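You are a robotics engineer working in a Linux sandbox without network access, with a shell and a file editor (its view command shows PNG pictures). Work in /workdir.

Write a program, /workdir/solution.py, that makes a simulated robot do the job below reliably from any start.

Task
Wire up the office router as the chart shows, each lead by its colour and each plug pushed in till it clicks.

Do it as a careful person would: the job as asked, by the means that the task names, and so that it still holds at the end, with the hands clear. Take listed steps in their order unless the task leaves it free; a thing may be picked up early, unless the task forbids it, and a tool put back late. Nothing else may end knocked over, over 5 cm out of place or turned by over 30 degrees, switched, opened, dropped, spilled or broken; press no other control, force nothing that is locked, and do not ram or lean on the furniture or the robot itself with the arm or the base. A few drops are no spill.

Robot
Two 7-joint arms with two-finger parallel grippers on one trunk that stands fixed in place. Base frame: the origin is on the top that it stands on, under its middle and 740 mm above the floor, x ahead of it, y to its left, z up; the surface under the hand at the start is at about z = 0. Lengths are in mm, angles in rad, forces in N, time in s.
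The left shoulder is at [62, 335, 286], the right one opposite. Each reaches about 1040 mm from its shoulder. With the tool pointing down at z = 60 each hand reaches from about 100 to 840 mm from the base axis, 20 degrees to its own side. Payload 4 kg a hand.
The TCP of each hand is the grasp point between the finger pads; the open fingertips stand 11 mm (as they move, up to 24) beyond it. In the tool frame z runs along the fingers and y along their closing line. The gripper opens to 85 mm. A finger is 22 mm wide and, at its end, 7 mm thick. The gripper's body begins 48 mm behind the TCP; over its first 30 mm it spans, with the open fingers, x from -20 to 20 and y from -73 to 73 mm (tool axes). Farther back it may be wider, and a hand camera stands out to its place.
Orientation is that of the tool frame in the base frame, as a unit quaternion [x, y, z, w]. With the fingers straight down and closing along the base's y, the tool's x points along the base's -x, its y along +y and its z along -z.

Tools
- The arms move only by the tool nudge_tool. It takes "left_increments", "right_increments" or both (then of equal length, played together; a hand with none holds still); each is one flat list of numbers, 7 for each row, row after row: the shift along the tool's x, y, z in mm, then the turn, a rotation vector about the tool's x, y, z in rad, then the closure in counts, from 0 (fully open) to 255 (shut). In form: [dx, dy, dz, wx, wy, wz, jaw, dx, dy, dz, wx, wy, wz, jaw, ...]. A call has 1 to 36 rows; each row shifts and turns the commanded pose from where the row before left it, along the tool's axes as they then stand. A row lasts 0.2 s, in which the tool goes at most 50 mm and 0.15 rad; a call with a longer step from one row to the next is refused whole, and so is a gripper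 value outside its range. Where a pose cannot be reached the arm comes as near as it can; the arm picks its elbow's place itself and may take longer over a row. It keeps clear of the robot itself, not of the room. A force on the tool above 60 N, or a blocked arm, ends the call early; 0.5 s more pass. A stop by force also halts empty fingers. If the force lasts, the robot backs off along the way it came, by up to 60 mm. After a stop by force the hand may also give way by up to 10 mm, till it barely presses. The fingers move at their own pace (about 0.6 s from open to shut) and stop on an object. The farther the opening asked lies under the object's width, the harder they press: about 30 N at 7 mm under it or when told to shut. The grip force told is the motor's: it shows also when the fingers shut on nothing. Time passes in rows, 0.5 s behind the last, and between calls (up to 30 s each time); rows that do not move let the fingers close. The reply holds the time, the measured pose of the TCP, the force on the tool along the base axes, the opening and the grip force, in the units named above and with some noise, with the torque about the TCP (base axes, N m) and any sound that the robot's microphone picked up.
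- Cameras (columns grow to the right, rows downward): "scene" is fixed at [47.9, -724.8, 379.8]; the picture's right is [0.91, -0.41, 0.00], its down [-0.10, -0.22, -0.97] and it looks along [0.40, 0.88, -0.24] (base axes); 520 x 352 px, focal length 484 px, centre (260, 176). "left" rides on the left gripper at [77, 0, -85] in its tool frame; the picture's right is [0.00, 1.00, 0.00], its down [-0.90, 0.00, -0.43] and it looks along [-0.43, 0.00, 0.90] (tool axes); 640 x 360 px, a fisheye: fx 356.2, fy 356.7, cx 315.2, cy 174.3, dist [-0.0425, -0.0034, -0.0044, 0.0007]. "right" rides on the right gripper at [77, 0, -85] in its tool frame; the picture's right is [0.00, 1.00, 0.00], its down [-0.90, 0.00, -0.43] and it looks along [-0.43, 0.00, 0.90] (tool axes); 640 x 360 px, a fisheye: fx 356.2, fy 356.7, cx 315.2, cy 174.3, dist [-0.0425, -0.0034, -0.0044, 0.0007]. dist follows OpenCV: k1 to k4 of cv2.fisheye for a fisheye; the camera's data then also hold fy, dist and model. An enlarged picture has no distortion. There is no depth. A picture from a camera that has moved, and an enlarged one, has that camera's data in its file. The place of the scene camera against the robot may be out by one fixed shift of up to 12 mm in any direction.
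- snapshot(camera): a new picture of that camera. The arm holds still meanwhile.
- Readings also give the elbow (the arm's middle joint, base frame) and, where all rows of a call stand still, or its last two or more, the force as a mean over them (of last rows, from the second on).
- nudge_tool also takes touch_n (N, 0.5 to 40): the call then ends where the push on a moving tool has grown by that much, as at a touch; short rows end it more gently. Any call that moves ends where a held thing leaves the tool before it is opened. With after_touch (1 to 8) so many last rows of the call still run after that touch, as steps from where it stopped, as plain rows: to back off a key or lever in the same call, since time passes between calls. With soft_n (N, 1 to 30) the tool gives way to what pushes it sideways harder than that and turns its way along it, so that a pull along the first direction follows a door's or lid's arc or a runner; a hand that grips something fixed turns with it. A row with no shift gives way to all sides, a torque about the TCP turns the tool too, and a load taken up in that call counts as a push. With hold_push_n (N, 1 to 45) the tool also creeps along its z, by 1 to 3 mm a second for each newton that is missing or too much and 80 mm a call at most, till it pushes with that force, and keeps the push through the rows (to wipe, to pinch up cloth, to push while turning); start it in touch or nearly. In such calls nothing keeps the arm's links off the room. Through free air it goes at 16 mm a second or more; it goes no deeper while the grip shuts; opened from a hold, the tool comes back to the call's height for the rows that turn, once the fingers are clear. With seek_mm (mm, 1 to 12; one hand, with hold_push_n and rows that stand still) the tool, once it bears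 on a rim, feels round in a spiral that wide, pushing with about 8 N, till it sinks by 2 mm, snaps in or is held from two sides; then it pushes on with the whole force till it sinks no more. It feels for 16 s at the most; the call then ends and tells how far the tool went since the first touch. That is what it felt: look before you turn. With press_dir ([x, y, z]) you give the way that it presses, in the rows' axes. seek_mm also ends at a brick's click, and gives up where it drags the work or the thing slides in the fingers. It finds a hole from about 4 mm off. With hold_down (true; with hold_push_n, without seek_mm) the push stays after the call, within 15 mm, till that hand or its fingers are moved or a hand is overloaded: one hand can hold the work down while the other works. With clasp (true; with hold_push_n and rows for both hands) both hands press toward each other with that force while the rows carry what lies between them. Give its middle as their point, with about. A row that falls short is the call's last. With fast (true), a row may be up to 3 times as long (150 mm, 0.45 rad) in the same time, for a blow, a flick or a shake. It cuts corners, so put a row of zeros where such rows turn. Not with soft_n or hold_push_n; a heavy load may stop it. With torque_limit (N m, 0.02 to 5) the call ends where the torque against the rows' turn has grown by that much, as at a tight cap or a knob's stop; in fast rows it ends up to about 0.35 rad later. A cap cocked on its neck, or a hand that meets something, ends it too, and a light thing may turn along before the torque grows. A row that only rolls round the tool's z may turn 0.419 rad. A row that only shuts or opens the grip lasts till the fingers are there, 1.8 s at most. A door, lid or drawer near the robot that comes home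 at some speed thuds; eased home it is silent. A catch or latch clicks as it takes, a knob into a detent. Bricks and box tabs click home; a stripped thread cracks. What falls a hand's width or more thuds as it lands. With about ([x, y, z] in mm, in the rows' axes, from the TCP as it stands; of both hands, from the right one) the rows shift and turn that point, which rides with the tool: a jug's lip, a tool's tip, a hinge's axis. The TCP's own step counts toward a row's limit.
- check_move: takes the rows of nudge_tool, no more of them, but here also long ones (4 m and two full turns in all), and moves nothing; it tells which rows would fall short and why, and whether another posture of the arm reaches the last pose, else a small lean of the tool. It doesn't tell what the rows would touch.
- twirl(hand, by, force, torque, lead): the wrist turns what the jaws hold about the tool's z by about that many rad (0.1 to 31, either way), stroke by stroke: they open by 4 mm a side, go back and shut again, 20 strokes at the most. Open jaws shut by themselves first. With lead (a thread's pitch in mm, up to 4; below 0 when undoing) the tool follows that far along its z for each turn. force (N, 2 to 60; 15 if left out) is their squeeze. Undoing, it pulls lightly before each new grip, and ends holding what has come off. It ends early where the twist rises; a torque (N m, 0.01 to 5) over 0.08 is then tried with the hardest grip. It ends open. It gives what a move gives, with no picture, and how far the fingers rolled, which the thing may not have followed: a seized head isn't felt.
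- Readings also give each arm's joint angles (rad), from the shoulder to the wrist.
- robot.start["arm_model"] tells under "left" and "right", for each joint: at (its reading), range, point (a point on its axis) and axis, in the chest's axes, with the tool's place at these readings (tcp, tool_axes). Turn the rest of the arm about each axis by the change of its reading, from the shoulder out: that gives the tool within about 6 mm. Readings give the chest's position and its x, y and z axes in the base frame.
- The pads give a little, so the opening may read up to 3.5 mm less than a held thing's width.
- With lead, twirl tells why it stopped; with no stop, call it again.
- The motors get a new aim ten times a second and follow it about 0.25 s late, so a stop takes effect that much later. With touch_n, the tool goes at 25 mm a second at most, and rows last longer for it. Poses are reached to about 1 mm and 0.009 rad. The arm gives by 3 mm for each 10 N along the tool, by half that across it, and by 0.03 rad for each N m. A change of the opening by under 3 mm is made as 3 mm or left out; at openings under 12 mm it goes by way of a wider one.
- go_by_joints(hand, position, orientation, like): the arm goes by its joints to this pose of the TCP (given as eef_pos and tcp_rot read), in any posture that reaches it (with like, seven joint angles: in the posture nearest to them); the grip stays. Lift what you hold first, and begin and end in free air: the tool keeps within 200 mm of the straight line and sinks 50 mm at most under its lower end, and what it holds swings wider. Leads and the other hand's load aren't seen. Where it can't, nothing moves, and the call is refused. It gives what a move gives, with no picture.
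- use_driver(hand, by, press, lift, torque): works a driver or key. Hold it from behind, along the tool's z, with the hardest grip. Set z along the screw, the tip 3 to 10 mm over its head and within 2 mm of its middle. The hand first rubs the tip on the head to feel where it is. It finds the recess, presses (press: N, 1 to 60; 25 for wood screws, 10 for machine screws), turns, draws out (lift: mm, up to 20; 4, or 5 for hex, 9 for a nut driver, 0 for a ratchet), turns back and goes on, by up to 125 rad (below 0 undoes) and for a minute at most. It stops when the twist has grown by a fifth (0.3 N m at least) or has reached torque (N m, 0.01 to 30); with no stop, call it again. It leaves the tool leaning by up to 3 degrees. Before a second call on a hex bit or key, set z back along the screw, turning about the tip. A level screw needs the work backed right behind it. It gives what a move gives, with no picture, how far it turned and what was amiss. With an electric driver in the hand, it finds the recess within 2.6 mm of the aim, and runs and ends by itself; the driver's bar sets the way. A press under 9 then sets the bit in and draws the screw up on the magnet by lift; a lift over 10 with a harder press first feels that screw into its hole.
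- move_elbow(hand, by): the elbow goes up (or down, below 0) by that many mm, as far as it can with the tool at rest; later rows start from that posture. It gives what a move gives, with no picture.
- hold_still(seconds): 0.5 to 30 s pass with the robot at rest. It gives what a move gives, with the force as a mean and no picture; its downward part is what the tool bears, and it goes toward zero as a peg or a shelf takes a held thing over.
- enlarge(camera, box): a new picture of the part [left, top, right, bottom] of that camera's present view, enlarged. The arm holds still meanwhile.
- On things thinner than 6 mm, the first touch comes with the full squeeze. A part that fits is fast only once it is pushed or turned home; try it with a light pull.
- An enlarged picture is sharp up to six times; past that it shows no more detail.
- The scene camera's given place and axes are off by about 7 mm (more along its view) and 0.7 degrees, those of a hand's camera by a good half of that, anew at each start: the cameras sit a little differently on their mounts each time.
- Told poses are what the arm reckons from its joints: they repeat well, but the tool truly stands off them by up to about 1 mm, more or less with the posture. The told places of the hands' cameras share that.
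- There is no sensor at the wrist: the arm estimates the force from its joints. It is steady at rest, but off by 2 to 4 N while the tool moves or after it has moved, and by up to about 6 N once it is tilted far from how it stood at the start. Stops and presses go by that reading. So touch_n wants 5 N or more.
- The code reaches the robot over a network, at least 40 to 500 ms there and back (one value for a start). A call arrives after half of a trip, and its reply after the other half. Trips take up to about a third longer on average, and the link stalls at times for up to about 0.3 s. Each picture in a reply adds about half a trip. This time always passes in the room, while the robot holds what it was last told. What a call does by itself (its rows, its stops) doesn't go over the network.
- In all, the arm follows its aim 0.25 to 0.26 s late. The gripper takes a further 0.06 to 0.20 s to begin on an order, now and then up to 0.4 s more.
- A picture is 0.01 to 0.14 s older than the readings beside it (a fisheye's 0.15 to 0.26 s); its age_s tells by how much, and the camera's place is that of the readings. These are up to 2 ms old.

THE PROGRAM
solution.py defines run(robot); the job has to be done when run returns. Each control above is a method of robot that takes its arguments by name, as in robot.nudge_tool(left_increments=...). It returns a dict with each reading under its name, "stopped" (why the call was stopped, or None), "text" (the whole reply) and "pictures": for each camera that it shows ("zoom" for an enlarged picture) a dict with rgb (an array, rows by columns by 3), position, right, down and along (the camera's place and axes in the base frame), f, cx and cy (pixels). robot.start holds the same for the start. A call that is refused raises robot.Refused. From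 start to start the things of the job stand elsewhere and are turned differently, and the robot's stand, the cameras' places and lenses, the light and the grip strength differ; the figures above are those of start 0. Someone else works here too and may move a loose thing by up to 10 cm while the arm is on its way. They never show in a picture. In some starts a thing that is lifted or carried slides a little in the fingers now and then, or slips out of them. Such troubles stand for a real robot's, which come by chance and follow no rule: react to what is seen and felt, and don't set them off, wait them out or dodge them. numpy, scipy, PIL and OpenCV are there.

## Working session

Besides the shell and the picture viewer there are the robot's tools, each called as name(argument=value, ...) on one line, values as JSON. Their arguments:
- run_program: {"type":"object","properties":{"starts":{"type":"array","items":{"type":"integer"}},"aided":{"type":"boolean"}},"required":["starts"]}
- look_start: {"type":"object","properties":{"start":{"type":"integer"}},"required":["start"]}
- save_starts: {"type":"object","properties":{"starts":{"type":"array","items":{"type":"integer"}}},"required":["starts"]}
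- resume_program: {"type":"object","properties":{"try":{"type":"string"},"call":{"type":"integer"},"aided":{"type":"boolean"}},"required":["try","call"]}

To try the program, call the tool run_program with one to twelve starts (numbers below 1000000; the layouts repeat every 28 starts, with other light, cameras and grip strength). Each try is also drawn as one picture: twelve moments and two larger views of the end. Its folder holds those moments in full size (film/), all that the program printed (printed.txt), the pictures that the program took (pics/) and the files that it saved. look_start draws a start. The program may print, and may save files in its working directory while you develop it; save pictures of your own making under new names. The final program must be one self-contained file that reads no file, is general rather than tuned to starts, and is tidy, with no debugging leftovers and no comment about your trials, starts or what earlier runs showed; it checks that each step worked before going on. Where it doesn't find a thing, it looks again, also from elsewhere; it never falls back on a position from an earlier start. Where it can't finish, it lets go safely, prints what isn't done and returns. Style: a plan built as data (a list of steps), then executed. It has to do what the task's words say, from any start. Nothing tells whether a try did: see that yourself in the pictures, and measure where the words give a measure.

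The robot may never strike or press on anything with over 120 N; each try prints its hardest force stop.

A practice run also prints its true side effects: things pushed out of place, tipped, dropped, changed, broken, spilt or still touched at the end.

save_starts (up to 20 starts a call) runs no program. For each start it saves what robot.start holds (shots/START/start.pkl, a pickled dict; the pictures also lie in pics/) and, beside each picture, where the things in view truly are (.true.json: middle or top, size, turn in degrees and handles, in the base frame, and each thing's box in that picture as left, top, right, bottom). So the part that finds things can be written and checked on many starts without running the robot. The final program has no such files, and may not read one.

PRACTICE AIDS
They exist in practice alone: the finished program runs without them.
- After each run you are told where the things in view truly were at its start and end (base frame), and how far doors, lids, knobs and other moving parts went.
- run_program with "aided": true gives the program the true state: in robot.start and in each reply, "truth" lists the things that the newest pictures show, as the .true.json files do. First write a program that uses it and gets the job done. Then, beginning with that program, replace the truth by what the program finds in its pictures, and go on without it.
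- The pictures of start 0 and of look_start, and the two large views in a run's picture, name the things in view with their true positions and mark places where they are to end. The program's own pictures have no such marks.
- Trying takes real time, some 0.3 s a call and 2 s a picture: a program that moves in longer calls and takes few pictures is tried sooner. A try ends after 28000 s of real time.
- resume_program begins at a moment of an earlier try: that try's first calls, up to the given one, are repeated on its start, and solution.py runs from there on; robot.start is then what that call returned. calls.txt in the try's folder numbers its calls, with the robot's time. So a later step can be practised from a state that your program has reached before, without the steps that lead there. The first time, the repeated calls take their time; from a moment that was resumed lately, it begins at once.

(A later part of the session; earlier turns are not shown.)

```bash
cd /workdir; cat src/f_job.py
```

```text
CHART = {
    "black": (("OUTLET", "12 V"), ("ROUTER", "12 V")),
    "yellow": (("OUTLET", "LINE"), ("ROUTER", "WAN")),
    "blue": (("ROUTER", "LAN 1"), ("WI-FI", "LAN")),
    "red": (("ROUTER", "LAN 2"), ("PHONE", "LAN")),
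}
GRIP_BEHIND = 3.5
OPENING = 22.0
CARRY_Z = 60.0
STANDOFF = 45.0
LOOKOUTS = [(357, 0, 410), (340, 170, 330), (340, -170, 330), (290, 0, 430)]
LOOKING_DOWN = attitude(0, rad(-18))
PECKS = [(0, 0), (0, -2), (0, 2), (0, -4), (2, 0), (-2, 0), (0, 4)]
ROCKING = rad([4, 8, 4, 0, -4, -8, 0])
Grasp = namedtuple("Grasp", "hand tilt turn opening")
Seat = namedtuple("Seat", "hand place axes")
# A push along a way: the force read when free, the TCP's place at home, how far short of that a plug
# is already in the hole, and the most force to use there.
Push = namedtuple("Push", "way free home entered most")


def holding(pose, z, tilt):
    """The pose of the TCP that holds a plug whose middle is at a pose and height."""
    axes = attitude(pose[2], tilt)
    tips = spot(pose, z - 4.2 + 9 * abs(np.sin(tilt))) - GRIP_BEHIND * heading(pose[2])
    return tips - TIPS_BEYOND * axes[:, 2], axes


class Job:
    """What is known of the desk, and the steps that change it."""

    def __init__(self, robot):
        self.robot, self.hands = robot, [Hand(robot, "left"), Hand(robot, "right")]
        self.active, self.parked = None, set()
        self.fronts, self.seated, self.firm = {}, {}, set()
        self.handled, self.in_vain, self.troubles, self.tugged_at = Counter(), Counter(), defaultdict(list), []

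    @property
    def face(self):
        """How far ahead the nearest device begins."""
        return min(front[0] for front in self.fronts.values())

    def park(self, hand):
        if hand not in self.parked:
            hand.swing([400, hand.sign * 520, 440], attitude(hand.sign * rad(50)))
            self.parked.add(hand)

    def use(self, hand):
        """Bring a hand over the desk, with the other one out of its way."""
        if hand is not self.active:
            self.park(self.hands[hand is self.hands[0]])
            self.parked.discard(hand)
            self.active = hand
            hand.swing(LOOKOUTS[0], LOOKING_DOWN)

    def calibrate(self, hand):
        """Find how the hand's camera sits on its mount, with the open fingers before the bare table."""
        self.use(hand)
        fits = []
        for x, y in (270, 80), (290, 180), (250, -20):
            hand.move([x, hand.sign * y, 200], attitude(0, rad(-25)), opening=85, rest=1)
            fits.append(fit_mount(hand.look([140, 0, 500, 360]).data, hand.gap))
            if fits[-1][1] > 0.72:
                break
        hand.mount_error = max(fits, key=lambda fit: fit[1])[0]

    def find_fronts(self, hand):
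        """Go along the row of devices till each has been recognised by its print."""
        self.use(hand)
        found = {}
        for x, y in (380, 180), (380, -150), (380, 20), (330, 100), (330, -100), (420, 240), (420, -240):
            hand.move([x, hand.sign * y, TRAVEL_Z], attitude(0, rad(15)), rest=2)
            for name, (score, pose) in find_devices(hand.look(), DEVICES).items():
                if score > found.get(name, (0.62,))[0]:
                    found[name] = score, pose
            if len(found) == len(DEVICES):
                self.fronts = {name: pose for name, (_, pose) in found.items()}
                return
        raise Setback("not found: " + ", ".join(name for name in DEVICES if name not in found))

    def measure_fronts(self, hand):
        """Each hand measures the fronts for itself, from straight ahead, so that its own errors cancel."""
        self.use(hand)
        for name, front in sorted(self.fronts.items(), key=lambda item: hand.sign * item[1][1]):
            poses = [(spot(shifted(front, -60, left), 120), attitude(front[2], rad(13))) for left in range(-100, 101, 25)]
            place, axes = min(poses, key=lambda pose: hand.strain(*pose) + abs(pose[0][1] - front[1]) / 100)
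            hand.move(place, axes, rest=2)
            view = hand.look_at(spot(front, SOCKET_Z), min(360, 140 + 1.1 * DEVICES[name]["width"]))
            score, pose = fit_device(view, name, front)
            hand.fronts[name] = pose if score > 0.62 else front

    def home(self, colour, end, hand=None):
        """The pose of a plug that sits in its socket; a lead's end 0 takes the socket on the left."""
        fronts = hand.fronts if hand else self.fronts
        sockets = sorted(CHART[colour], key=lambda socket: -self.fronts[socket[0]][1])
        name, label = sockets[end]
        return shifted(fronts[name], -PLUGS[colour].front, DEVICES[name]["sockets"][label])

    def loose(self, colour):
        return [end for end in (0, 1) if (colour, end) not in self.seated]

    def survey(self):
        """The leads as they lie. While a plug is missing, look again from elsewhere."""
        hand = self.active
        sides = [front[1] for front in self.fronts.values()]
        middle, width = (min(sides) + max(sides)) / 2, int(np.ptp(sides)) + 340
        plugs, fields = {colour: [] for colour in CHART}, []
        for n, place in enumerate(LOOKOUTS):
            hand.swing(place, LOOKING_DOWN)
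            views = [hand.look(box) for box in ([40, 0, 340, 300], [300, 0, 600, 300])]
            fields.append(field := ColourMap(views, (self.face - 150, middle, 0), 10, (330, width), 1))
            for colour, known in plugs.items():
                for score, pose in find_plugs(field, colour, self.table(field)):
                    new = all(np.hypot(*(pose - old)[:2]) > 15 for old, _ in known)
                    if new and score > (0.55 if n < 2 else 0.46) and shifted(pose, 14)[0] < self.face - 2:
                        known.append((pose, trace_cord(field, colour, pose)))
            if all(len(known) >= len(self.loose(colour)) for colour, known in plugs.items()):
                break
        return [self.lead(colour, known[:2], fields[0]) for colour, known in plugs.items()]

    def table(self, field):
        return field.points[..., 0] < self.face - 6

    def lead(self, colour, plugs, field):
        """Give each plug on the table its socket. More of them than expected means that one may be out;
        one that is missing lies where the cord leads."""
        for end in (0, 1):
            if len(plugs) > len(self.loose(colour)) and (colour, end) in self.seated.keys() - self.firm:
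                self.attempt(self.press, colour, end)
        homes, loose = [self.home(colour, end) for end in (0, 1)], self.loose(colour)
        sockets = [home for end, home in enumerate(homes) if end not in loose]
        known = [(pose, SOCKET_Z) for pose in sockets] + [(pose, PLUG_MIDDLE) for pose, _ in plugs]
        if len(known) == 1:
            plugs = plugs + [far_end(field, colour, *known[0])]
        ends, tails = list(homes), [None, None]
        for end, plug in zip(loose, sorted(plugs[:len(loose)], key=lambda plug: -plug[0][1])):
            ends[end], tails[end] = plug
        shows = cord_points(field, colour, self.table(field))
        cord = field.eye.at_height(shows, cord_heights(shows[:, :2], sockets)[:, None])[:, :2]
        return Lead(colour, ends, [tail is None for tail in tails], homes, cord, tails)

    def path(self, move, grasp):
        """The hand's poses: over the plug, at it, lifted, before the goal and at the goal."""
        start = shifted(move.start, turn=grasp.turn)
        drawn_back = np.r_[min(start[0], self.face - 55), start[1:]]
        before = shifted(move.goal, -STANDOFF) if move.seat else move.goal
        stations = [(start, 130), (start, PLUG_MIDDLE), (drawn_back, CARRY_Z), (before, CARRY_Z),
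                    (move.goal, SOCKET_Z if move.seat else PLUG_MIDDLE)]
        return [holding(pose, z, grasp.tilt) for pose, z in stations]

    def awkwardness(self, move, grasp):
        path = self.path(move, grasp)
        return (max(grasp.hand.strain(*pose) for pose in path)
                + sum(intrusion(*path[i], grasp.opening, self.fronts) for i in (1, 4))
                + abs(grasp.tilt - 0.05) + 3 * abs(grasp.turn) + 0.1 * (grasp.hand is not self.active))

    def choose_grasp(self, ways, turns=(0,)):
        """Of some ways (cost, move, opening), the easiest that a hand can go, and how it grips."""
        ranked = []
        for (cost, move, opening), hand, tilt, turn in product(ways, self.hands, (0, 13, 24, -12), turns):
            grasp = Grasp(hand, rad(tilt), -np.sign(move.start[2]) * rad(turn), opening + 0.45 * turn)
            if intrusion(*self.path(move, grasp)[1], grasp.opening, self.fronts) < 3:
                ranked.append((cost + self.awkwardness(move, grasp), move, grasp))
        for _, move, grasp in sorted(ranked, key=lambda item: item[0])[:10]:
            self.use(grasp.hand)
            if grasp.hand.reaches(self.path(move, grasp)):
                return move, grasp
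        raise Setback("no hand gets at the lead there")

    def reach_down(self, hand, place, axes, allowance):
        """Lower the open fingers, feeling for anything in their way."""
        hand.go(place + 45 * UP, axes)
        hand.move(place, step=5, touch_n=8)
        if hand.place[2] - place[2] > allowance:
            raise Setback("the fingers met something on their way down")

    def pick_up(self, move):
        """Grip a plug for its move or, for want of reach, for a part of it. Where cords lie close by,
        the fingertips stay above them."""
        row = shifted(move.goal, -STAGING_ROW) if move.seat else move.goal
        halts = [(3, move._replace(goal=np.array([row[0], y, row[2]]), seat=False), OPENING)
                 for y in (row[1], (row[1] + move.start[1]) / 2)]
        move, grasp = self.choose_grasp([(0, move, OPENING)] + halts, turns=(0, 20, 35))
        hand = grasp.hand
        hand.go(*self.path(move, grasp)[0], opening=grasp.opening, rest=2)
        field = ColourMap([hand.look_at(spot(move.start, PLUG_MIDDLE), 170)], move.start, 10, (90, 90), 3)
        found = find_plugs(field, move.colour, np.linalg.norm(field.points - field.middle, axis=2) < 15, 2)
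        if not found or found[0][0] < 0.45 or np.abs((found[0][1] - move.start) / [8, 8, 0.3]).max() > 1:
            raise Setback(f"the {move.colour} plug is not where it was seen")
        move = move._replace(start=found[0][1], goal=self.home(move.colour, move.end, hand) if move.seat else move.goal)
        place, axes = self.path(move, grasp)[1]
        self.reach_down(hand, place + 2.5 * (move.crowding > 0.15) * UP, axes, 5)
        too_high = hand.place[2] - place[2]
        hand.move(opening=0)
        return move, grasp, too_high, self.inspect(grasp, move.colour, too_high)

    def deliver(self, move, grasp, too_high, ahead):
        """Carry the plug to its goal. One that is held too far askew for its socket is laid down before it."""
        hand, (_, (place, _), lifted, before, _) = grasp.hand, self.path(move, grasp)
        hand.go(place + [0.4 * (lifted[0][0] - place[0]), 0, 12], step=10)
        hand.go(lifted[0] + too_high * UP, step=15)
        hand.go(before[0] + too_high * UP, before[1], step=20, turn=0.08, touch_n=15)
        if move.seat and abs(ahead) < 5.5:
            self.insert(move, grasp, too_high, ahead)
        else:
            self.let_go(hand)

    def tug(self, move, leads):
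        """Draw a plug that the fingers cannot get at into the open by its cord."""
        ways = []
        for cost, hold, end, opening in plan_tugs(leads, move, self.face, self.tugged_at)[:30]:
            flip = -np.pi * np.round((hold[2] + end[2]) / (2 * np.pi))
            start, goal = shifted(hold, turn=flip), shifted(end, turn=flip)
            ways.append((cost, move._replace(start=start, goal=goal, seat=False), opening))
        move, grasp = self.choose_grasp(ways)
        hand, (over, (place, axes), _, _, (end, end_axes)) = grasp.hand, self.path(move, grasp)
        self.tugged_at.append(move.start)
        hand.go(*over, opening=grasp.opening)
        self.reach_down(hand, place - (2 + 9 * abs(np.sin(grasp.tilt))) * UP, axes, 3)
        hand.move(opening=0)
        if hand.gap < 1:
            raise Setback(f"the fingers missed the {move.colour} cord")
        hand.go(place + 8 * UP, step=10)
        hand.move(end + 8 * UP, end_axes, step=10, turn=0.08, touch_n=7)
        self.let_go(hand)

    def inspect(self, grasp, colour, too_high, expected=0.0):
        """Check that the fingers hold the plug and nothing else; how far ahead of its intended place it sits."""
        hand = grasp.hand
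        if not -2.2 < hand.gap - PLUGS[colour].width < 0.7:
            raise Setback(f"the fingers do not hold the {colour} plug, or not alone")
        yaw = np.arctan2(-hand.aim_axes[0, 1], hand.aim_axes[1, 1])
        middle = hand.place - holding([0, 0, yaw], 0, grasp.tilt)[0] - too_high * UP
        ahead, other = plug_in_fingers(hand.look_at(middle, 180), colour, np.r_[middle[:2], yaw], middle[2])
        if other > 0.1:
            raise Setback(f"the fingers hold a cord with the {colour} plug")
        return expected if ahead is None else ahead

    def insert(self, move, grasp, too_high, ahead):
        """Set the plug to its socket and push till it clicks; where it meets the rim, try close by."""
        hand, colour, (forward, left, _) = grasp.hand, move.colour, frame(move.goal)
        place, axes = holding(shifted(move.goal, -ahead), SOCKET_Z + too_high, grasp.tilt)
        nose = PLUGS[colour].nose
        tip = axes.T @ (spot(shifted(move.goal, PLUGS[colour].front + nose), SOCKET_Z) - place)
        hand.go(place - STANDOFF * forward, axes, step=15, rest=1)
        for aside, above in PECKS:
            if abs(self.inspect(grasp, colour, too_high, ahead) - ahead) > 2.2:
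                raise Setback(f"the {colour} plug slid in the fingers")
            home = place + aside * left + above * UP
            hand.go(home - (nose + 3) * forward, step=10)
            hand.settle(np.array([left, UP]))
            push = Push(forward, hand.force, home, nose - 2.5, 25)
            hand.clicked = False
            hand.move(home, step=3, touch_n=10)
            if self.push(hand, push):
                self.rock(hand, push, tip)
            hand.move(hand.place)
            if hand.clicked:
                self.seated[colour, move.end] = Seat(hand, hand.place + ahead * forward, hand.aim_axes)
                return self.release(hand, forward)
            hand.go(home - 25 * forward, axes, step=8, rest=1)
        raise Setback(f"the {colour} plug did not go into its socket")

    def push(self, hand, push):
        """Push on in small steps, giving way sideways, till the click; True if the plug is in the hole but sticks.
        The full force is used only once the plug is nearer to home than it could be on the rim."""
        while not hand.clicked and (hand.aim - push.home) @ push.way < 25:
            load = hand.force - push.free
            entered = (push.home - hand.place) @ push.way < push.entered
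            if -load @ push.way > (push.most if entered else 17):
                return entered
            aside = np.clip((load - load @ push.way * push.way) * [0.25, 0.25, 0.15], -1, 1)
            if not hand.move(hand.aim + 3.5 * push.way + aside):
                break
        return False

    def rock(self, hand, push, tip):
        """A plug that lay aslant is held aslant and won't latch: keep pushing, and swing it about its tip."""
        level = hand.aim_axes
        for pitch in ROCKING:
            axes = Rotation.from_rotvec(pitch * np.cross(push.way, UP)).as_matrix() @ level
            shift = (hand.aim_axes - axes) @ tip
            if not hand.clicked and not intrusion(hand.place + shift, axes, hand.gap, self.fronts):
                hand.move(hand.aim + shift, axes, turn=0.035)
                self.push(hand, push)

    def release(self, hand, forward):
        hand.move(opening=OPENING)
        hand.move(spot(hand.aim - 12 * forward, TRAVEL_Z), step=20)

    def let_go(self, hand):
        """Lay whatever the fingers hold on the table, clear of the devices, open them and lift them away."""
        holds = hand.jaw == 255
        tips = hand.aim + TIPS_BEYOND * hand.aim_axes[:, 2]
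        if holds and hand.gap > 1 and tips[2] > 9:
            if tips[0] > self.face - 60:
                hand.move(hand.aim - [tips[0] - self.face + 62, 0, 0], step=8)
            hand.move(hand.aim - (tips[2] - 6) * UP, step=5, touch_n=6)
        if holds:
            hand.move(opening=OPENING + (8 if tips[2] > 20 else 0))
            hand.move(hand.aim + 35 * UP, step=15)
        hand.rise(opening=60 if holds else None, step=20)

    def press(self, colour, end):
        """Take a seated plug again and press it home; one that is not there counts as loose again."""
        seat = self.seated[colour, end]
        hand = seat.hand
        forward = heading(self.home(colour, end, hand)[2])
        self.use(hand)
        hand.go(spot(seat.place - 2 * forward, TRAVEL_Z), seat.axes, opening=OPENING)
        self.reach_down(hand, seat.place - 2 * forward, seat.axes, 4)
        hand.settle(np.eye(3), 0.6)
        hand.move(opening=0)
        if abs(hand.gap - PLUGS[colour].width) > 2.2:
            del self.seated[colour, end]
            raise Setback(f"a {colour} plug has come out")
        hand.clicked = False
        self.push(hand, Push(forward, hand.force, seat.place, np.inf, 22))
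        hand.move(hand.place)
        self.firm.add((colour, end))
        self.release(hand, forward)

    def attempt(self, step, *arguments):
        """Run a step and give its result; after a setback give False, and leave the hand empty and clear."""
        try:
            return step(*arguments) or True
        except (Setback, self.robot.Refused) as setback:
            print(f"Setback: {setback}.")
            if self.active:
                self.let_go(self.active)
            return False

    def work_on(self, move, leads):
        """Make a planned move; where the plug has given trouble lying as it does now, free it first."""
        plug = move.colour, move.end
        self.firm.clear()
        self.handled[plug] += 1
        self.in_vain[plug] += 1
        if sum(weight for pose, weight in self.troubles[plug] if np.hypot(*(move.start - pose)[:2]) < 12) >= 1:
            self.troubles[plug].clear()
            self.attempt(self.tug, move, leads)
        elif not (held := self.attempt(self.pick_up, move)):
            self.troubles[plug].append((move.start, 1))
        elif not self.attempt(self.deliver, *held):
            self.troubles[plug].append((move.start, 0.5))
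        else:
            self.in_vain[plug] = 0

    def wire(self):
        """Plan the moves from a look, make the first and look again; a stubborn plug waits its turn. When
        none is left on the table, press on every seated one, since a cord may have worked it loose."""
        for _ in range(60):
            leads = self.survey()
            moves = plan_moves(leads, self.handled)
            unchecked = self.seated.keys() - self.firm
            if moves:
                self.work_on(min(moves, key=lambda move: self.in_vain[move.colour, move.end] // 5), leads)
            elif not unchecked:
                return
            else:
                for plug in sorted(unchecked, key=lambda plug: (self.seated[plug].hand is not self.active,
                                                                self.seated[plug].place[1])):
                    self.attempt(self.press, *plug)

    def clear(self):
        for hand in self.hands:
            self.park(hand)


def run(robot):
    job = Job(robot)
    left, right = job.hands
    plan = [
        (job.calibrate, left),
        (job.find_fronts, left),
        (job.measure_fronts, left),
        (job.calibrate, right),
        (job.measure_fronts, right),
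        (job.wire,),
    ]
    for step, *arguments in plan:
        if not job.attempt(step, *arguments):
            break
    job.attempt(job.clear)
    for colour in CHART:
        if job.loose(colour):
            print(f"Not done: {len(job.loose(colour))} of the {colour} lead's plugs.")
```

run_program(starts=[106,107,109,84,85,86], aided=true)

```text
start 106: the program ran to its end; ended at 665 s after 440 calls; force stops 0; side effects: none; picture: runs/018_start106/film.png
truly, at the start (base frame, mm): black lead middle [282.0, -14.0, 3.0]; black plug middle [402.0, 33.0, 7.0], turned -94.0 degrees; black plug middle [394.0, -76.0, 7.0], turned -94.0 degrees; yellow lead middle [260.0, 206.0, 3.0]; yellow plug middle [353.0, 296.0, 7.0], turned -71.0 degrees; yellow plug middle [389.0, 192.0, 7.0], turned -71.0 degrees; blue lead middle [205.0, -232.0, 4.0]; blue plug middle [328.0, -192.0, 7.0], turned -97.0 degrees; blue plug middle [315.0, -301.0, 7.0], turned -97.0 degrees; red lead middle [285.0, -176.0, 3.0]; red plug middle [400.0, -117.0, 7.0], turned -88.0 degrees; red plug middle [404.0, -227.0, 7.0], turned -88.0 degrees; chart middle [663.0, -29.0, 170.0], turned -85.0 degrees
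truly, at the end (base frame, mm): black lead middle [319.0, 167.0, 18.0]; black plug middle [431.0, 243.0, 36.0], turned -90.0 degrees; black plug middle [431.0, 88.0, 36.0], turned -90.0 degrees; yellow lead middle [319.0, 122.0, 17.0]; yellow plug middle [433.0, 197.0, 36.0], turned -90.0 degrees; yellow plug middle [433.0, 45.0, 36.0], turned -90.0 degrees; blue lead middle [320.0, -88.0, 18.0]; blue plug middle [433.0, -5.0, 36.0], turned -90.0 degrees; blue plug middle [433.0, -170.0, 36.0], turned -90.0 degrees; red lead middle [330.0, -168.0, 17.0]; red plug middle [433.0, -48.0, 36.0], turned -90.0 degrees; red plug middle [433.0, -290.0, 36.0], turned -90.0 degrees; volume knob middle [395.0, -556.0, 8.0], turned 0.0 degrees; divide keycap middle [338.0, -556.0, 6.0], turned -81.0 degrees; four keycap middle [416.0, -608.0, 6.0], turned -89.0 degrees; times keycap middle [364.0, -608.0, 6.0], turned -100.0 degrees

start 107: the program ran to its end; ended at 601 s after 418 calls; force stops 0; side effects: none; picture: runs/018_start107/film.png
truly, at the start (base frame, mm): black lead middle [221.0, 103.0, 4.0]; black plug middle [340.0, 154.0, 7.0], turned -91.0 degrees; black plug middle [334.0, 46.0, 7.0], turned -92.0 degrees; yellow lead middle [221.0, 111.0, 4.0]; yellow plug middle [305.0, 209.0, 7.0], turned -69.0 degrees; yellow plug middle [351.0, 108.0, 7.0], turned -66.0 degrees; blue lead middle [279.0, -242.0, 3.0]; blue plug middle [388.0, -172.0, 7.0], turned -82.0 degrees; blue plug middle [403.0, -281.0, 7.0], turned -82.0 degrees; red lead middle [259.0, -83.0, 3.0]; red plug middle [358.0, 1.0, 7.0], turned -75.0 degrees; red plug middle [387.0, -106.0, 7.0], turned -75.0 degrees; chart middle [663.0, 102.0, 170.0], turned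 -87.0 degrees; volume knob middle [395.0, -506.0, 8.0], turned 0.0 degrees
truly, at the end (base frame, mm): black lead middle [320.0, 207.0, 18.0]; black plug middle [431.0, 293.0, 36.0], turned -90.0 degrees; black plug middle [431.0, 138.0, 36.0], turned -90.0 degrees; yellow lead middle [321.0, 186.0, 17.0]; yellow plug middle [433.0, 247.0, 36.0], turned -90.0 degrees; yellow plug middle [433.0, 95.0, 36.0], turned -90.0 degrees; blue lead middle [325.0, -60.0, 19.0]; blue plug middle [433.0, 45.0, 36.0], turned -90.0 degrees; blue plug middle [433.0, -120.0, 36.0], turned -90.0 degrees; red lead middle [334.0, -104.0, 18.0]; red plug middle [433.0, 2.0, 36.0], turned -90.0 degrees; red plug middle [433.0, -240.0, 36.0], turned -90.0 degrees; volume knob middle [395.0, -506.0, 8.0], turned 0.0 degrees; four keycap middle [416.0, -558.0, 6.0], turned -89.0 degrees; times keycap middle [364.0, -558.0, 6.0], turned -100.0 degrees; divide keycap middle [338.0, -506.0, 6.0], turned -81.0 degrees

start 109: the program ran to its end; ended at 496 s after 387 calls; force stops 0; side effects: none; picture: runs/018_start109/film.png
truly, at the start (base frame, mm): black lead middle [263.0, 93.0, 3.0]; black plug middle [401.0, 94.0, 7.0], turned -115.0 degrees; black plug middle [329.0, -14.0, 7.0], turned -117.0 degrees; yellow lead middle [243.0, 111.0, 4.0]; yellow plug middle [357.0, 148.0, 7.0], turned -99.0 degrees; yellow plug middle [361.0, 45.0, 7.0], turned -96.0 degrees; blue lead middle [176.0, -156.0, 4.0]; blue plug middle [283.0, -81.0, 7.0], turned -80.0 degrees; blue plug middle [301.0, -189.0, 7.0], turned -80.0 degrees; red lead middle [256.0, -112.0, 3.0]; red plug middle [377.0, -66.0, 7.0], turned -94.0 degrees; red plug middle [369.0, -176.0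, 7.0], turned -94.0 degrees; chart middle [663.0, 103.0, 170.0], turned -92.0 degrees; volume knob middle [395.0, -556.0, 8.0], turned 0.0 degrees; divide keycap middle [338.0, -556.0, 6.0], turned -81.0 degrees; three keycap middle [286.0, -556.0, 6.0], turned -79.0 degrees
truly, at the end (base frame, mm): black lead middle [320.0, 155.0, 19.0]; black plug middle [431.0, 243.0, 36.0], turned -90.0 degrees; black plug middle [431.0, 88.0, 36.0], turned -90.0 degrees; yellow lead middle [322.0, 137.0, 18.0]; yellow plug middle [433.0, 197.0, 36.0], turned -90.0 degrees; yellow plug middle [433.0, 45.0, 36.0], turned -90.0 degrees; blue lead middle [321.0, -85.0, 17.0]; blue plug middle [433.0, -5.0, 36.0], turned -90.0 degrees; blue plug middle [433.0, -170.0, 36.0], turned -90.0 degrees; red lead middle [330.0, -170.0, 20.0]; red plug middle [433.0, -48.0, 36.0], turned -90.0 degrees; red plug middle [433.0, -290.0, 36.0], turned -90.0 degrees; volume knob middle [395.0, -556.0, 8.0], turned 0.0 degrees; divide keycap middle [338.0, -556.0, 6.0], turned -81.0 degrees; four keycap middle [416.0, -608.0, 6.0], turned -89.0 degrees; times keycap middle [364.0, -608.0, 6.0], turned -100.0 degrees

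start 84: the program ran to its end; ended at 619 s after 390 calls; force stops 0; side effects: none; picture: runs/018_start84/film.png
truly, at the start (base frame, mm): black lead middle [265.0, 150.0, 3.0]; black plug middle [392.0, 164.0, 7.0], turned -110.0 degrees; black plug middle [356.0, 61.0, 7.0], turned -110.0 degrees; yellow lead middle [220.0, 257.0, 4.0]; yellow plug middle [337.0, 315.0, 7.0], turned -87.0 degrees; yellow plug middle [339.0, 204.0, 7.0], turned -90.0 degrees; blue lead middle [256.0, -74.0, 3.0]; blue plug middle [389.0, -48.0, 7.0], turned -97.0 degrees; blue plug middle [354.0, -145.0, 7.0], turned -103.0 degrees; red lead middle [283.0, -37.0, 4.0]; red plug middle [405.0, 2.0, 7.0], turned -96.0 degrees; red plug middle [393.0, -107.0, 7.0], turned -98.0 degrees; chart middle [659.0, 102.0, 170.0], turned -85.0 degrees
truly, at the end (base frame, mm): black lead middle [321.0, 202.0, 17.0]; black plug middle [431.0, 293.0, 36.0], turned -90.0 degrees; black plug middle [431.0, 138.0, 36.0], turned -90.0 degrees; yellow lead middle [321.0, 181.0, 19.0]; yellow plug middle [433.0, 247.0, 36.0], turned -90.0 degrees; yellow plug middle [433.0, 95.0, 36.0], turned -90.0 degrees; blue lead middle [323.0, -55.0, 18.0]; blue plug middle [433.0, 45.0, 36.0], turned -90.0 degrees; blue plug middle [433.0, -120.0, 36.0], turned -90.0 degrees; red lead middle [335.0, -101.0, 23.0]; red plug middle [433.0, 2.0, 36.0], turned -90.0 degrees; red plug middle [433.0, -240.0, 36.0], turned -90.0 degrees; volume knob middle [395.0, -506.0, 8.0], turned 0.0 degrees; four keycap middle [416.0, -558.0, 6.0], turned -89.0 degrees; times keycap middle [364.0, -558.0, 6.0], turned -100.0 degrees; divide keycap middle [338.0, -506.0, 6.0], turned -81.0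 degrees

start 85: the program ran to its end; ended at 598 s after 444 calls; force stops 0; side effects: none; picture: runs/018_start85/film.png
truly, at the start (base frame, mm): black lead middle [259.0, 7.0, 3.0]; black plug middle [329.0, 114.0, 7.0], turned -59.0 degrees; black plug middle [386.0, 19.0, 7.0], turned -59.0 degrees; yellow lead middle [286.0, 271.0, 3.0]; yellow plug middle [414.0, 294.0, 7.0], turned -105.0 degrees; yellow plug middle [386.0, 188.0, 7.0], turned -105.0 degrees; blue lead middle [158.0, -173.0, 3.0]; blue plug middle [284.0, -142.0, 7.0], turned -102.0 degrees; blue plug middle [262.0, -250.0, 7.0], turned -102.0 degrees; red lead middle [277.0, -90.0, 5.0]; red plug middle [398.0, -40.0, 7.0], turned -96.0 degrees; red plug middle [386.0, -150.0, 7.0], turned -96.0 degrees; chart middle [670.0, 155.0, 170.0], turned -91.0 degrees
truly, at the end (base frame, mm): black lead middle [321.0, 153.0, 17.0]; black plug middle [431.0, 243.0, 36.0], turned -90.0 degrees; black plug middle [431.0, 88.0, 36.0], turned -90.0 degrees; yellow lead middle [320.0, 131.0, 19.0]; yellow plug middle [433.0, 197.0, 36.0], turned -90.0 degrees; yellow plug middle [433.0, 45.0, 36.0], turned -90.0 degrees; blue lead middle [326.0, -114.0, 19.0]; blue plug middle [433.0, -5.0, 36.0], turned -90.0 degrees; blue plug middle [433.0, -170.0, 36.0], turned -90.0 degrees; red lead middle [332.0, -159.0, 21.0]; red plug middle [433.0, -48.0, 36.0], turned -90.0 degrees; red plug middle [433.0, -290.0, 36.0], turned -90.0 degrees; volume knob middle [395.0, -556.0, 8.0], turned 0.0 degrees; divide keycap middle [338.0, -556.0, 6.0], turned -81.0 degrees; four keycap middle [416.0, -608.0, 6.0], turned -89.0 degrees; times keycap middle [364.0, -608.0, 6.0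], turned -100.0 degrees

start 86: the program ran to its end; ended at 675 s after 406 calls; force stops 0; side effects: none; picture: runs/018_start86/film.png
truly, at the start (base frame, mm): black lead middle [259.0, 24.0, 3.0]; black plug middle [361.0, 101.0, 7.0], turned -83.0 degrees; black plug middle [383.0, -7.0, 7.0], turned -79.0 degrees; yellow lead middle [215.0, 241.0, 3.0]; yellow plug middle [344.0, 229.0, 7.0], turned -121.0 degrees; yellow plug middle [288.0, 134.0, 7.0], turned -121.0 degrees; blue lead middle [170.0, -142.0, 3.0]; blue plug middle [297.0, -114.0, 7.0], turned -103.0 degrees; blue plug middle [273.0, -221.0, 7.0], turned -103.0 degrees; red lead middle [233.0, 13.0, 4.0]; red plug middle [362.0, 41.0, 7.0], turned -101.0 degrees; red plug middle [334.0, -62.0, 7.0], turned -100.0 degrees; chart middle [672.0, 135.0, 170.0], turned -88.0 degrees
truly, at the end (base frame, mm): black lead middle [320.0, 154.0, 18.0]; black plug middle [431.0, 243.0, 36.0], turned -90.0 degrees; black plug middle [431.0, 88.0, 35.0], turned -90.0 degrees; yellow lead middle [321.0, 133.0, 17.0]; yellow plug middle [433.0, 197.0, 36.0], turned -90.0 degrees; yellow plug middle [433.0, 45.0, 36.0], turned -90.0 degrees; blue lead middle [325.0, -112.0, 18.0]; blue plug middle [433.0, -5.0, 36.0], turned -90.0 degrees; blue plug middle [433.0, -170.0, 36.0], turned -90.0 degrees; red lead middle [333.0, -154.0, 21.0]; red plug middle [433.0, -48.0, 36.0], turned -90.0 degrees; red plug middle [433.0, -290.0, 36.0], turned -90.0 degrees; volume knob middle [395.0, -556.0, 8.0], turned 0.0 degrees; divide keycap middle [338.0, -556.0, 6.0], turned -81.0 degrees; four keycap middle [416.0, -608.0, 6.0], turned -89.0 degrees; times keycap middle [364.0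, -608.0, 6.0], turned -100.0 degrees
```

```bash
cd /workdir; python3 brief.py '018_*'; for d in runs/018_*; do echo $d; cat $d/printed.txt | head -8; done
```

```text
== runs/018_start106
12 carries 8 presses
== runs/018_start107
10 carries 8 presses
== runs/018_start109
9 carries 8 presses
== runs/018_start84
9 carries 8 presses
== runs/018_start85
11 carries 8 presses
pick_up #221 [(red1 [ 372.4 -246. -54.4]->[ 432.2 -288.4] SEAT 0.32), (right t13 r0 o22)] i(-0.90,0.00) i(-0.90,0.00) t i(-0.90,0.00) t i(-0.57,0.00) t rock snap
== runs/018_start86
10 carries 8 presses
runs/018_start106
runs/018_start107
runs/018_start109
runs/018_start84
runs/018_start85
runs/018_start86
```

View /workdir/runs/018_start107/film.png

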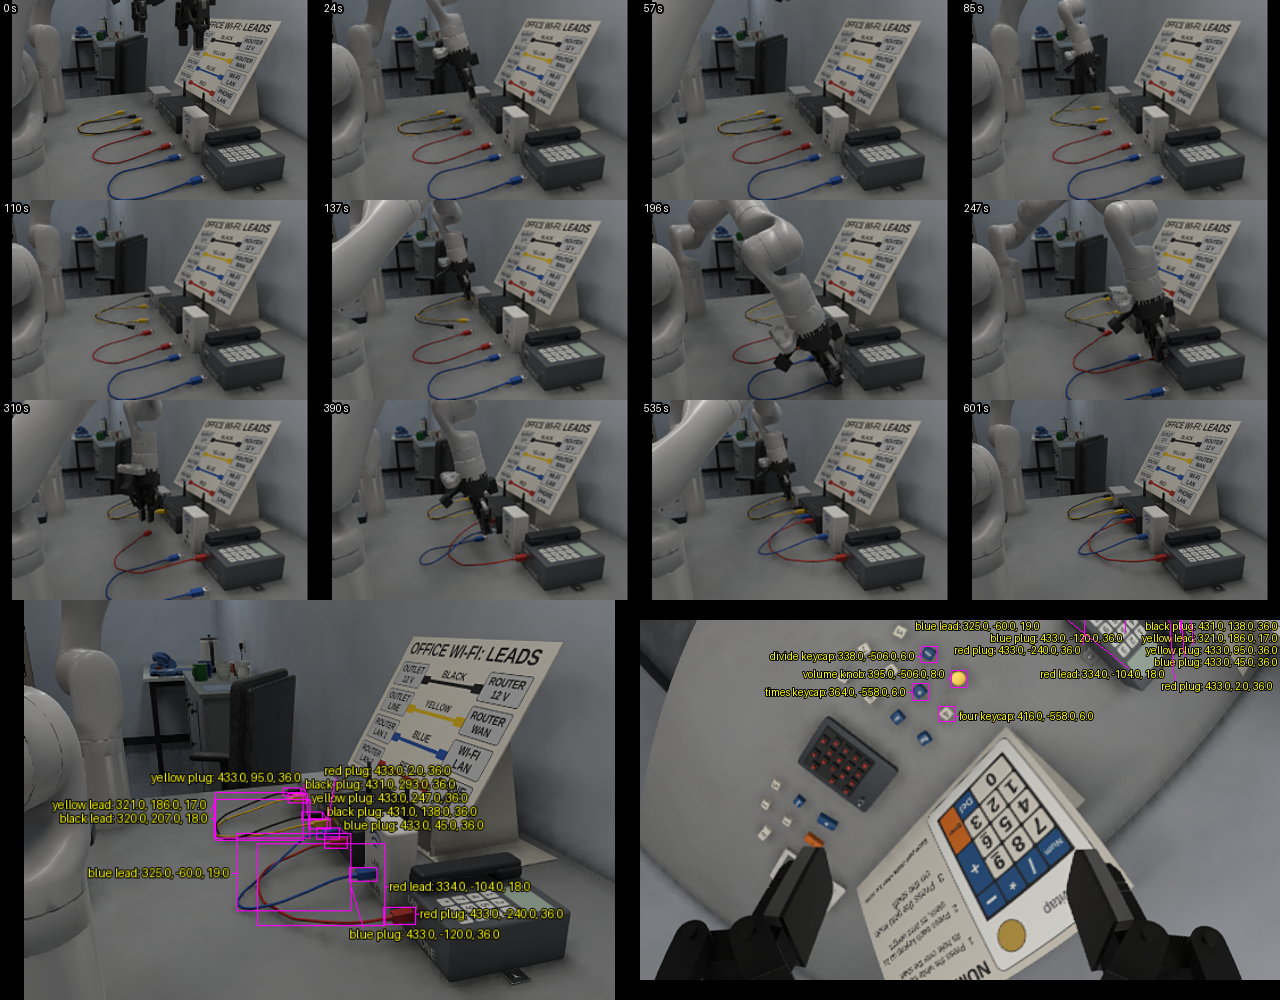

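run_program(starts=[87,88,89,90,91,94,97,98], aided=true)

```text
start 87: the program ran to its end; ended at 665 s after 381 calls; force stops 0; side effects: none; picture: runs/019_start87/film.png
truly, at the start (base frame, mm): black lead middle [253.0, 76.0, 3.0]; black plug middle [380.0, 95.0, 7.0], turned -107.0 degrees; black plug middle [347.0, -10.0, 7.0], turned -107.0 degrees; yellow lead middle [157.0, 51.0, 3.0]; yellow plug middle [241.0, 151.0, 7.0], turned -66.0 degrees; yellow plug middle [287.0, 51.0, 7.0], turned -65.0 degrees; blue lead middle [135.0, -158.0, 3.0]; blue plug middle [262.0, -133.0, 7.0], turned -104.0 degrees; blue plug middle [236.0, -240.0, 7.0], turned -104.0 degrees; red lead middle [274.0, -173.0, 3.0]; red plug middle [385.0, -105.0, 7.0], turned -84.0 degrees; red plug middle [397.0, -215.0, 7.0], turned -84.0 degrees; chart middle [655.0, 113.0, 170.0], turned -88.0 degrees
truly, at the end (base frame, mm): black lead middle [322.0, 150.0, 18.0]; black plug middle [431.0, 243.0, 36.0], turned -90.0 degrees; black plug middle [431.0, 88.0, 36.0], turned -90.0 degrees; yellow lead middle [320.0, 132.0, 17.0]; yellow plug middle [433.0, 197.0, 36.0], turned -90.0 degrees; yellow plug middle [433.0, 45.0, 36.0], turned -90.0 degrees; blue lead middle [320.0, -86.0, 17.0]; blue plug middle [433.0, -5.0, 36.0], turned -90.0 degrees; blue plug middle [433.0, -170.0, 36.0], turned -90.0 degrees; red lead middle [330.0, -169.0, 17.0]; red plug middle [433.0, -48.0, 36.0], turned -90.0 degrees; red plug middle [433.0, -290.0, 36.0], turned -90.0 degrees; volume knob middle [395.0, -556.0, 8.0], turned 0.0 degrees; divide keycap middle [338.0, -556.0, 6.0], turned -81.0 degrees; four keycap middle [416.0, -608.0, 6.0], turned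 -89.0 degrees; times keycap middle [364.0, -608.0, 6.0], turned -100.0 degrees

start 88: the program ran to its end; ended at 522 s after 385 calls; force stops 0; side effects: none; picture: runs/019_start88/film.png
truly, at the start (base frame, mm): black lead middle [253.0, -3.0, 3.0]; black plug middle [336.0, 106.0, 7.0], turned -62.0 degrees; black plug middle [373.0, -3.0, 7.0], turned -58.0 degrees; yellow lead middle [270.0, 234.0, 3.0]; yellow plug middle [386.0, 291.0, 7.0], turned -89.0 degrees; yellow plug middle [388.0, 181.0, 7.0], turned -89.0 degrees; blue lead middle [203.0, -205.0, 4.0]; blue plug middle [291.0, -111.0, 7.0], turned -72.0 degrees; blue plug middle [334.0, -215.0, 7.0], turned -68.0 degrees; red lead middle [235.0, -114.0, 4.0]; red plug middle [341.0, -39.0, 7.0], turned -80.0 degrees; red plug middle [359.0, -148.0, 7.0], turned -78.0 degrees; chart middle [667.0, 126.0, 170.0], turned -86.0 degrees
truly, at the end (base frame, mm): black lead middle [321.0, 153.0, 18.0]; black plug middle [431.0, 243.0, 35.0], turned -90.0 degrees; black plug middle [431.0, 88.0, 36.0], turned -90.0 degrees; yellow lead middle [321.0, 133.0, 17.0]; yellow plug middle [433.0, 197.0, 36.0], turned -90.0 degrees; yellow plug middle [433.0, 45.0, 36.0], turned -90.0 degrees; blue lead middle [321.0, -85.0, 17.0]; blue plug middle [433.0, -5.0, 36.0], turned -90.0 degrees; blue plug middle [433.0, -170.0, 36.0], turned -90.0 degrees; red lead middle [330.0, -170.0, 19.0]; red plug middle [433.0, -48.0, 36.0], turned -90.0 degrees; red plug middle [433.0, -290.0, 36.0], turned -90.0 degrees; volume knob middle [395.0, -556.0, 8.0], turned 0.0 degrees; divide keycap middle [338.0, -556.0, 6.0], turned -81.0 degrees; four keycap middle [416.0, -608.0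, 6.0], turned -89.0 degrees; times keycap middle [364.0, -608.0, 6.0], turned -100.0 degrees

start 89: the program ran to its end; ended at 604 s after 405 calls; force stops 0; side effects: none; picture: runs/019_start89/film.png
truly, at the start (base frame, mm): black lead middle [252.0, 75.0, 4.0]; black plug middle [373.0, 108.0, 7.0], turned -101.0 degrees; black plug middle [359.0, 2.0, 7.0], turned -101.0 degrees; yellow lead middle [285.0, 45.0, 3.0]; yellow plug middle [354.0, 156.0, 7.0], turned -58.0 degrees; yellow plug middle [414.0, 63.0, 7.0], turned -57.0 degrees; blue lead middle [240.0, -153.0, 3.0]; blue plug middle [362.0, -114.0, 7.0], turned -99.0 degrees; blue plug middle [351.0, -224.0, 7.0], turned -97.0 degrees; red lead middle [221.0, -43.0, 5.0]; red plug middle [351.0, -52.0, 7.0], turned -120.0 degrees; red plug middle [296.0, -147.0, 7.0], turned -118.0 degrees; chart middle [662.0, 153.0, 170.0], turned -86.0 degrees
truly, at the end (base frame, mm): black lead middle [320.0, 154.0, 19.0]; black plug middle [431.0, 243.0, 36.0], turned -90.0 degrees; black plug middle [431.0, 88.0, 36.0], turned -90.0 degrees; yellow lead middle [321.0, 135.0, 17.0]; yellow plug middle [433.0, 197.0, 36.0], turned -90.0 degrees; yellow plug middle [433.0, 45.0, 36.0], turned -90.0 degrees; blue lead middle [323.0, -106.0, 17.0]; blue plug middle [433.0, -5.0, 36.0], turned -90.0 degrees; blue plug middle [433.0, -170.0, 36.0], turned -90.0 degrees; red lead middle [334.0, -153.0, 22.0]; red plug middle [433.0, -48.0, 36.0], turned -90.0 degrees; red plug middle [433.0, -290.0, 36.0], turned -90.0 degrees; volume knob middle [395.0, -556.0, 8.0], turned 0.0 degrees; divide keycap middle [338.0, -556.0, 6.0], turned -81.0 degrees; four keycap middle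 [416.0, -608.0, 6.0], turned -89.0 degrees; times keycap middle [364.0, -608.0, 6.0], turned -100.0 degrees

start 90: the program ran to its end; ended at 699 s after 408 calls; force stops 0; side effects: none; picture: runs/019_start90/film.png
truly, at the start (base frame, mm): black lead middle [217.0, 114.0, 3.0]; black plug middle [341.0, 149.0, 7.0], turned -99.0 degrees; black plug middle [320.0, 40.0, 7.0], turned -99.0 degrees; yellow lead middle [208.0, 74.0, 4.0]; yellow plug middle [272.0, 187.0, 7.0], turned -54.0 degrees; yellow plug middle [336.0, 96.0, 7.0], turned -54.0 degrees; blue lead middle [196.0, -82.0, 4.0]; blue plug middle [315.0, -33.0, 7.0], turned -94.0 degrees; blue plug middle [311.0, -144.0, 7.0], turned -93.0 degrees; red lead middle [281.0, -54.0, 3.0]; red plug middle [392.0, 14.0, 7.0], turned -84.0 degrees; red plug middle [404.0, -96.0, 7.0], turned -84.0 degrees; chart middle [663.0, 102.0, 170.0], turned -88.0 degrees
truly, at the end (base frame, mm): black lead middle [319.0, 214.0, 19.0]; black plug middle [431.0, 293.0, 36.0], turned -90.0 degrees; black plug middle [431.0, 138.0, 36.0], turned -90.0 degrees; yellow lead middle [320.0, 176.0, 18.0]; yellow plug middle [433.0, 247.0, 36.0], turned -90.0 degrees; yellow plug middle [433.0, 95.0, 36.0], turned -90.0 degrees; blue lead middle [321.0, -37.0, 18.0]; blue plug middle [433.0, 45.0, 36.0], turned -90.0 degrees; blue plug middle [433.0, -120.0, 36.0], turned -90.0 degrees; red lead middle [330.0, -119.0, 17.0]; red plug middle [433.0, 2.0, 36.0], turned -90.0 degrees; red plug middle [433.0, -240.0, 36.0], turned -90.0 degrees; volume knob middle [395.0, -506.0, 8.0], turned 0.0 degrees; four keycap middle [416.0, -558.0, 6.0], turned -89.0 degrees; times keycap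 middle [364.0, -558.0, 6.0], turned -100.0 degrees; divide keycap middle [338.0, -506.0, 6.0], turned -81.0 degrees
Setback: the fingers met something on their way down.

start 91: the program ran to its end; ended at 571 s after 421 calls; force stops 0; side effects: none; picture: runs/019_start91/film.png
truly, at the start (base frame, mm): black lead middle [276.0, 43.0, 3.0]; black plug middle [396.0, 56.0, 7.0], turned -105.0 degrees; black plug middle [385.0, 2.0, 7.0], turned -91.0 degrees; yellow lead middle [292.0, 172.0, 3.0]; yellow plug middle [385.0, 263.0, 7.0], turned -71.0 degrees; yellow plug middle [420.0, 159.0, 7.0], turned -73.0 degrees; blue lead middle [265.0, -326.0, 3.0]; blue plug middle [371.0, -252.0, 7.0], turned -80.0 degrees; blue plug middle [390.0, -360.0, 7.0], turned -80.0 degrees; red lead middle [289.0, -81.0, 3.0]; red plug middle [412.0, -39.0, 7.0], turned -96.0 degrees; red plug middle [399.0, -148.0, 7.0], turned -96.0 degrees; chart middle [663.0, 22.0, 170.0], turned -90.0 degrees
truly, at the end (base frame, mm): black lead middle [321.0, 153.0, 19.0]; black plug middle [431.0, 243.0, 36.0], turned -90.0 degrees; black plug middle [431.0, 88.0, 36.0], turned -90.0 degrees; yellow lead middle [321.0, 134.0, 18.0]; yellow plug middle [433.0, 197.0, 36.0], turned -90.0 degrees; yellow plug middle [433.0, 45.0, 36.0], turned -90.0 degrees; blue lead middle [321.0, -90.0, 17.0]; blue plug middle [433.0, -5.0, 36.0], turned -90.0 degrees; blue plug middle [433.0, -170.0, 36.0], turned -90.0 degrees; red lead middle [330.0, -168.0, 20.0]; red plug middle [433.0, -48.0, 36.0], turned -90.0 degrees; red plug middle [433.0, -290.0, 36.0], turned -90.0 degrees; volume knob middle [395.0, -556.0, 8.0], turned 0.0 degrees; divide keycap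 middle [338.0, -556.0, 6.0], turned -81.0 degrees; four keycap middle [416.0, -608.0, 6.0], turned -89.0 degrees; times keycap middle [364.0, -608.0, 6.0], turned -100.0 degrees

start 94: the program ran to its end; ended at 598 s after 474 calls; force stops 0; side effects: none; picture: runs/019_start94/film.png
truly, at the start (base frame, mm): black lead middle [272.0, 125.0, 3.0]; black plug middle [390.0, 172.0, 7.0], turned -93.0 degrees; black plug middle [384.0, 67.0, 7.0], turned -95.0 degrees; yellow lead middle [183.0, 42.0, 3.0]; yellow plug middle [261.0, 146.0, 7.0], turned -62.0 degrees; yellow plug middle [313.0, 44.0, 7.0], turned -65.0 degrees; blue lead middle [267.0, -130.0, 5.0]; blue plug middle [398.0, -93.0, 7.0], turned -96.0 degrees; blue plug middle [367.0, -206.0, 7.0], turned -100.0 degrees; red lead middle [239.0, -131.0, 3.0]; red plug middle [332.0, -43.0, 7.0], turned -71.0 degrees; red plug middle [370.0, -144.0, 7.0], turned -78.0 degrees; chart middle [651.0, 83.0, 170.0], turned -87.0 degrees
truly, at the end (base frame, mm): black lead middle [319.0, 167.0, 17.0]; black plug middle [431.0, 243.0, 36.0], turned -90.0 degrees; black plug middle [431.0, 88.0, 36.0], turned -90.0 degrees; yellow lead middle [319.0, 123.0, 18.0]; yellow plug middle [433.0, 197.0, 36.0], turned -90.0 degrees; yellow plug middle [433.0, 45.0, 36.0], turned -90.0 degrees; blue lead middle [323.0, -104.0, 18.0]; blue plug middle [433.0, -5.0, 36.0], turned -90.0 degrees; blue plug middle [433.0, -170.0, 36.0], turned -90.0 degrees; red lead middle [336.0, -151.0, 24.0]; red plug middle [433.0, -48.0, 36.0], turned -90.0 degrees; red plug middle [433.0, -290.0, 36.0], turned -90.0 degrees; volume knob middle [395.0, -556.0, 8.0], turned 0.0 degrees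; divide keycap middle [338.0, -556.0, 6.0], turned -81.0 degrees; four keycap middle [416.0, -608.0, 6.0], turned -89.0 degrees; times keycap middle [364.0, -608.0, 6.0], turned -100.0 degrees
Setback: the fingers do not hold the red plug, or not alone.
Setback: the fingers met something on their way down.
Setback: the blue plug slid in the fingers.

start 97: the program ran to its end; ended at 650 s after 450 calls; force stops 0; side effects: none; picture: runs/019_start97/film.png
truly, at the start (base frame, mm): black lead middle [234.0, 23.0, 3.0]; black plug middle [326.0, 113.0, 7.0], turned -71.0 degrees; black plug middle [361.0, 9.0, 7.0], turned -71.0 degrees; yellow lead middle [243.0, 200.0, 3.0]; yellow plug middle [346.0, 279.0, 7.0], turned -78.0 degrees; yellow plug middle [370.0, 171.0, 7.0], turned -78.0 degrees; blue lead middle [192.0, -324.0, 3.0]; blue plug middle [266.0, -217.0, 7.0], turned -60.0 degrees; blue plug middle [321.0, -313.0, 7.0], turned -60.0 degrees; red lead middle [270.0, -130.0, 3.0]; red plug middle [374.0, -52.0, 7.0], turned -78.0 degrees; red plug middle [396.0, -160.0, 7.0], turned -78.0 degrees; chart middle [650.0, 58.0, 170.0], turned -89.0 degrees; volume knob middle [395.0, -556.0, 8.0], turned 0.0 degrees; divide keycap middle [338.0, -556.0, 6.0], turned -81.0 degrees
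truly, at the end (base frame, mm): black lead middle [321.0, 152.0, 17.0]; black plug middle [431.0, 243.0, 36.0], turned -90.0 degrees; black plug middle [431.0, 88.0, 36.0], turned -90.0 degrees; yellow lead middle [320.0, 131.0, 19.0]; yellow plug middle [433.0, 197.0, 36.0], turned -90.0 degrees; yellow plug middle [433.0, 45.0, 36.0], turned -90.0 degrees; blue lead middle [321.0, -90.0, 17.0]; blue plug middle [433.0, -5.0, 36.0], turned -90.0 degrees; blue plug middle [433.0, -170.0, 36.0], turned -90.0 degrees; red lead middle [330.0, -168.0, 20.0]; red plug middle [433.0, -48.0, 36.0], turned -90.0 degrees; red plug middle [433.0, -290.0, 36.0], turned -90.0 degrees; volume knob middle [395.0, -556.0, 8.0], turned 0.0 degrees; divide keycap middle [338.0, -556.0, 6.0], turned -81.0 degrees; four keycap middle [416.0, -608.0, 6.0], turned -89.0 degrees; times keycap middle [364.0, -608.0, 6.0], turned -100.0 degrees

start 98: the program ran to its end; ended at 727 s after 488 calls; force stops 0; side effects: none; picture: runs/019_start98/film.png
truly, at the start (base frame, mm): black lead middle [301.0, 5.0, 3.0]; black plug middle [419.0, 54.0, 7.0], turned -93.0 degrees; black plug middle [414.0, -56.0, 7.0], turned -93.0 degrees; yellow lead middle [166.0, 165.0, 3.0]; yellow plug middle [293.0, 192.0, 7.0], turned -103.0 degrees; yellow plug middle [268.0, 84.0, 7.0], turned -103.0 degrees; blue lead middle [256.0, -77.0, 5.0]; blue plug middle [382.0, -104.0, 7.0], turned -127.0 degrees; blue plug middle [316.0, -193.0, 7.0], turned -126.0 degrees; red lead middle [193.0, -9.0, 5.0]; red plug middle [316.0, 31.0, 7.0], turned -97.0 degrees; red plug middle [303.0, -78.0, 7.0], turned -98.0 degrees; chart middle [673.0, 3.0, 170.0], turned -88.0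 degrees
truly, at the end (base frame, mm): black lead middle [325.0, 145.0, 16.0]; black plug middle [431.0, 243.0, 36.0], turned -90.0 degrees; black plug middle [431.0, 88.0, 36.0], turned -90.0 degrees; yellow lead middle [320.0, 124.0, 15.0]; yellow plug middle [433.0, 197.0, 36.0], turned -90.0 degrees; yellow plug middle [433.0, 45.0, 36.0], turned -90.0 degrees; blue lead middle [359.0, -32.0, 25.0]; blue plug middle [433.0, -5.0, 36.0], turned -90.0 degrees; blue plug middle [433.0, -170.0, 36.0], turned -90.0 degrees; red lead middle [330.0, -168.0, 17.0]; red plug middle [433.0, -48.0, 36.0], turned -90.0 degrees; red plug middle [433.0, -290.0, 36.0], turned -90.0 degrees; volume knob middle [395.0, -556.0, 8.0], turned 0.0 degrees; divide keycap middle [338.0, -556.0, 6.0], turned -81.0 degrees; four keycap middle [416.0, -608.0, 6.0], turned -89.0 degrees; times keycap middle [364.0, -608.0, 6.0], turned -100.0 degrees
```

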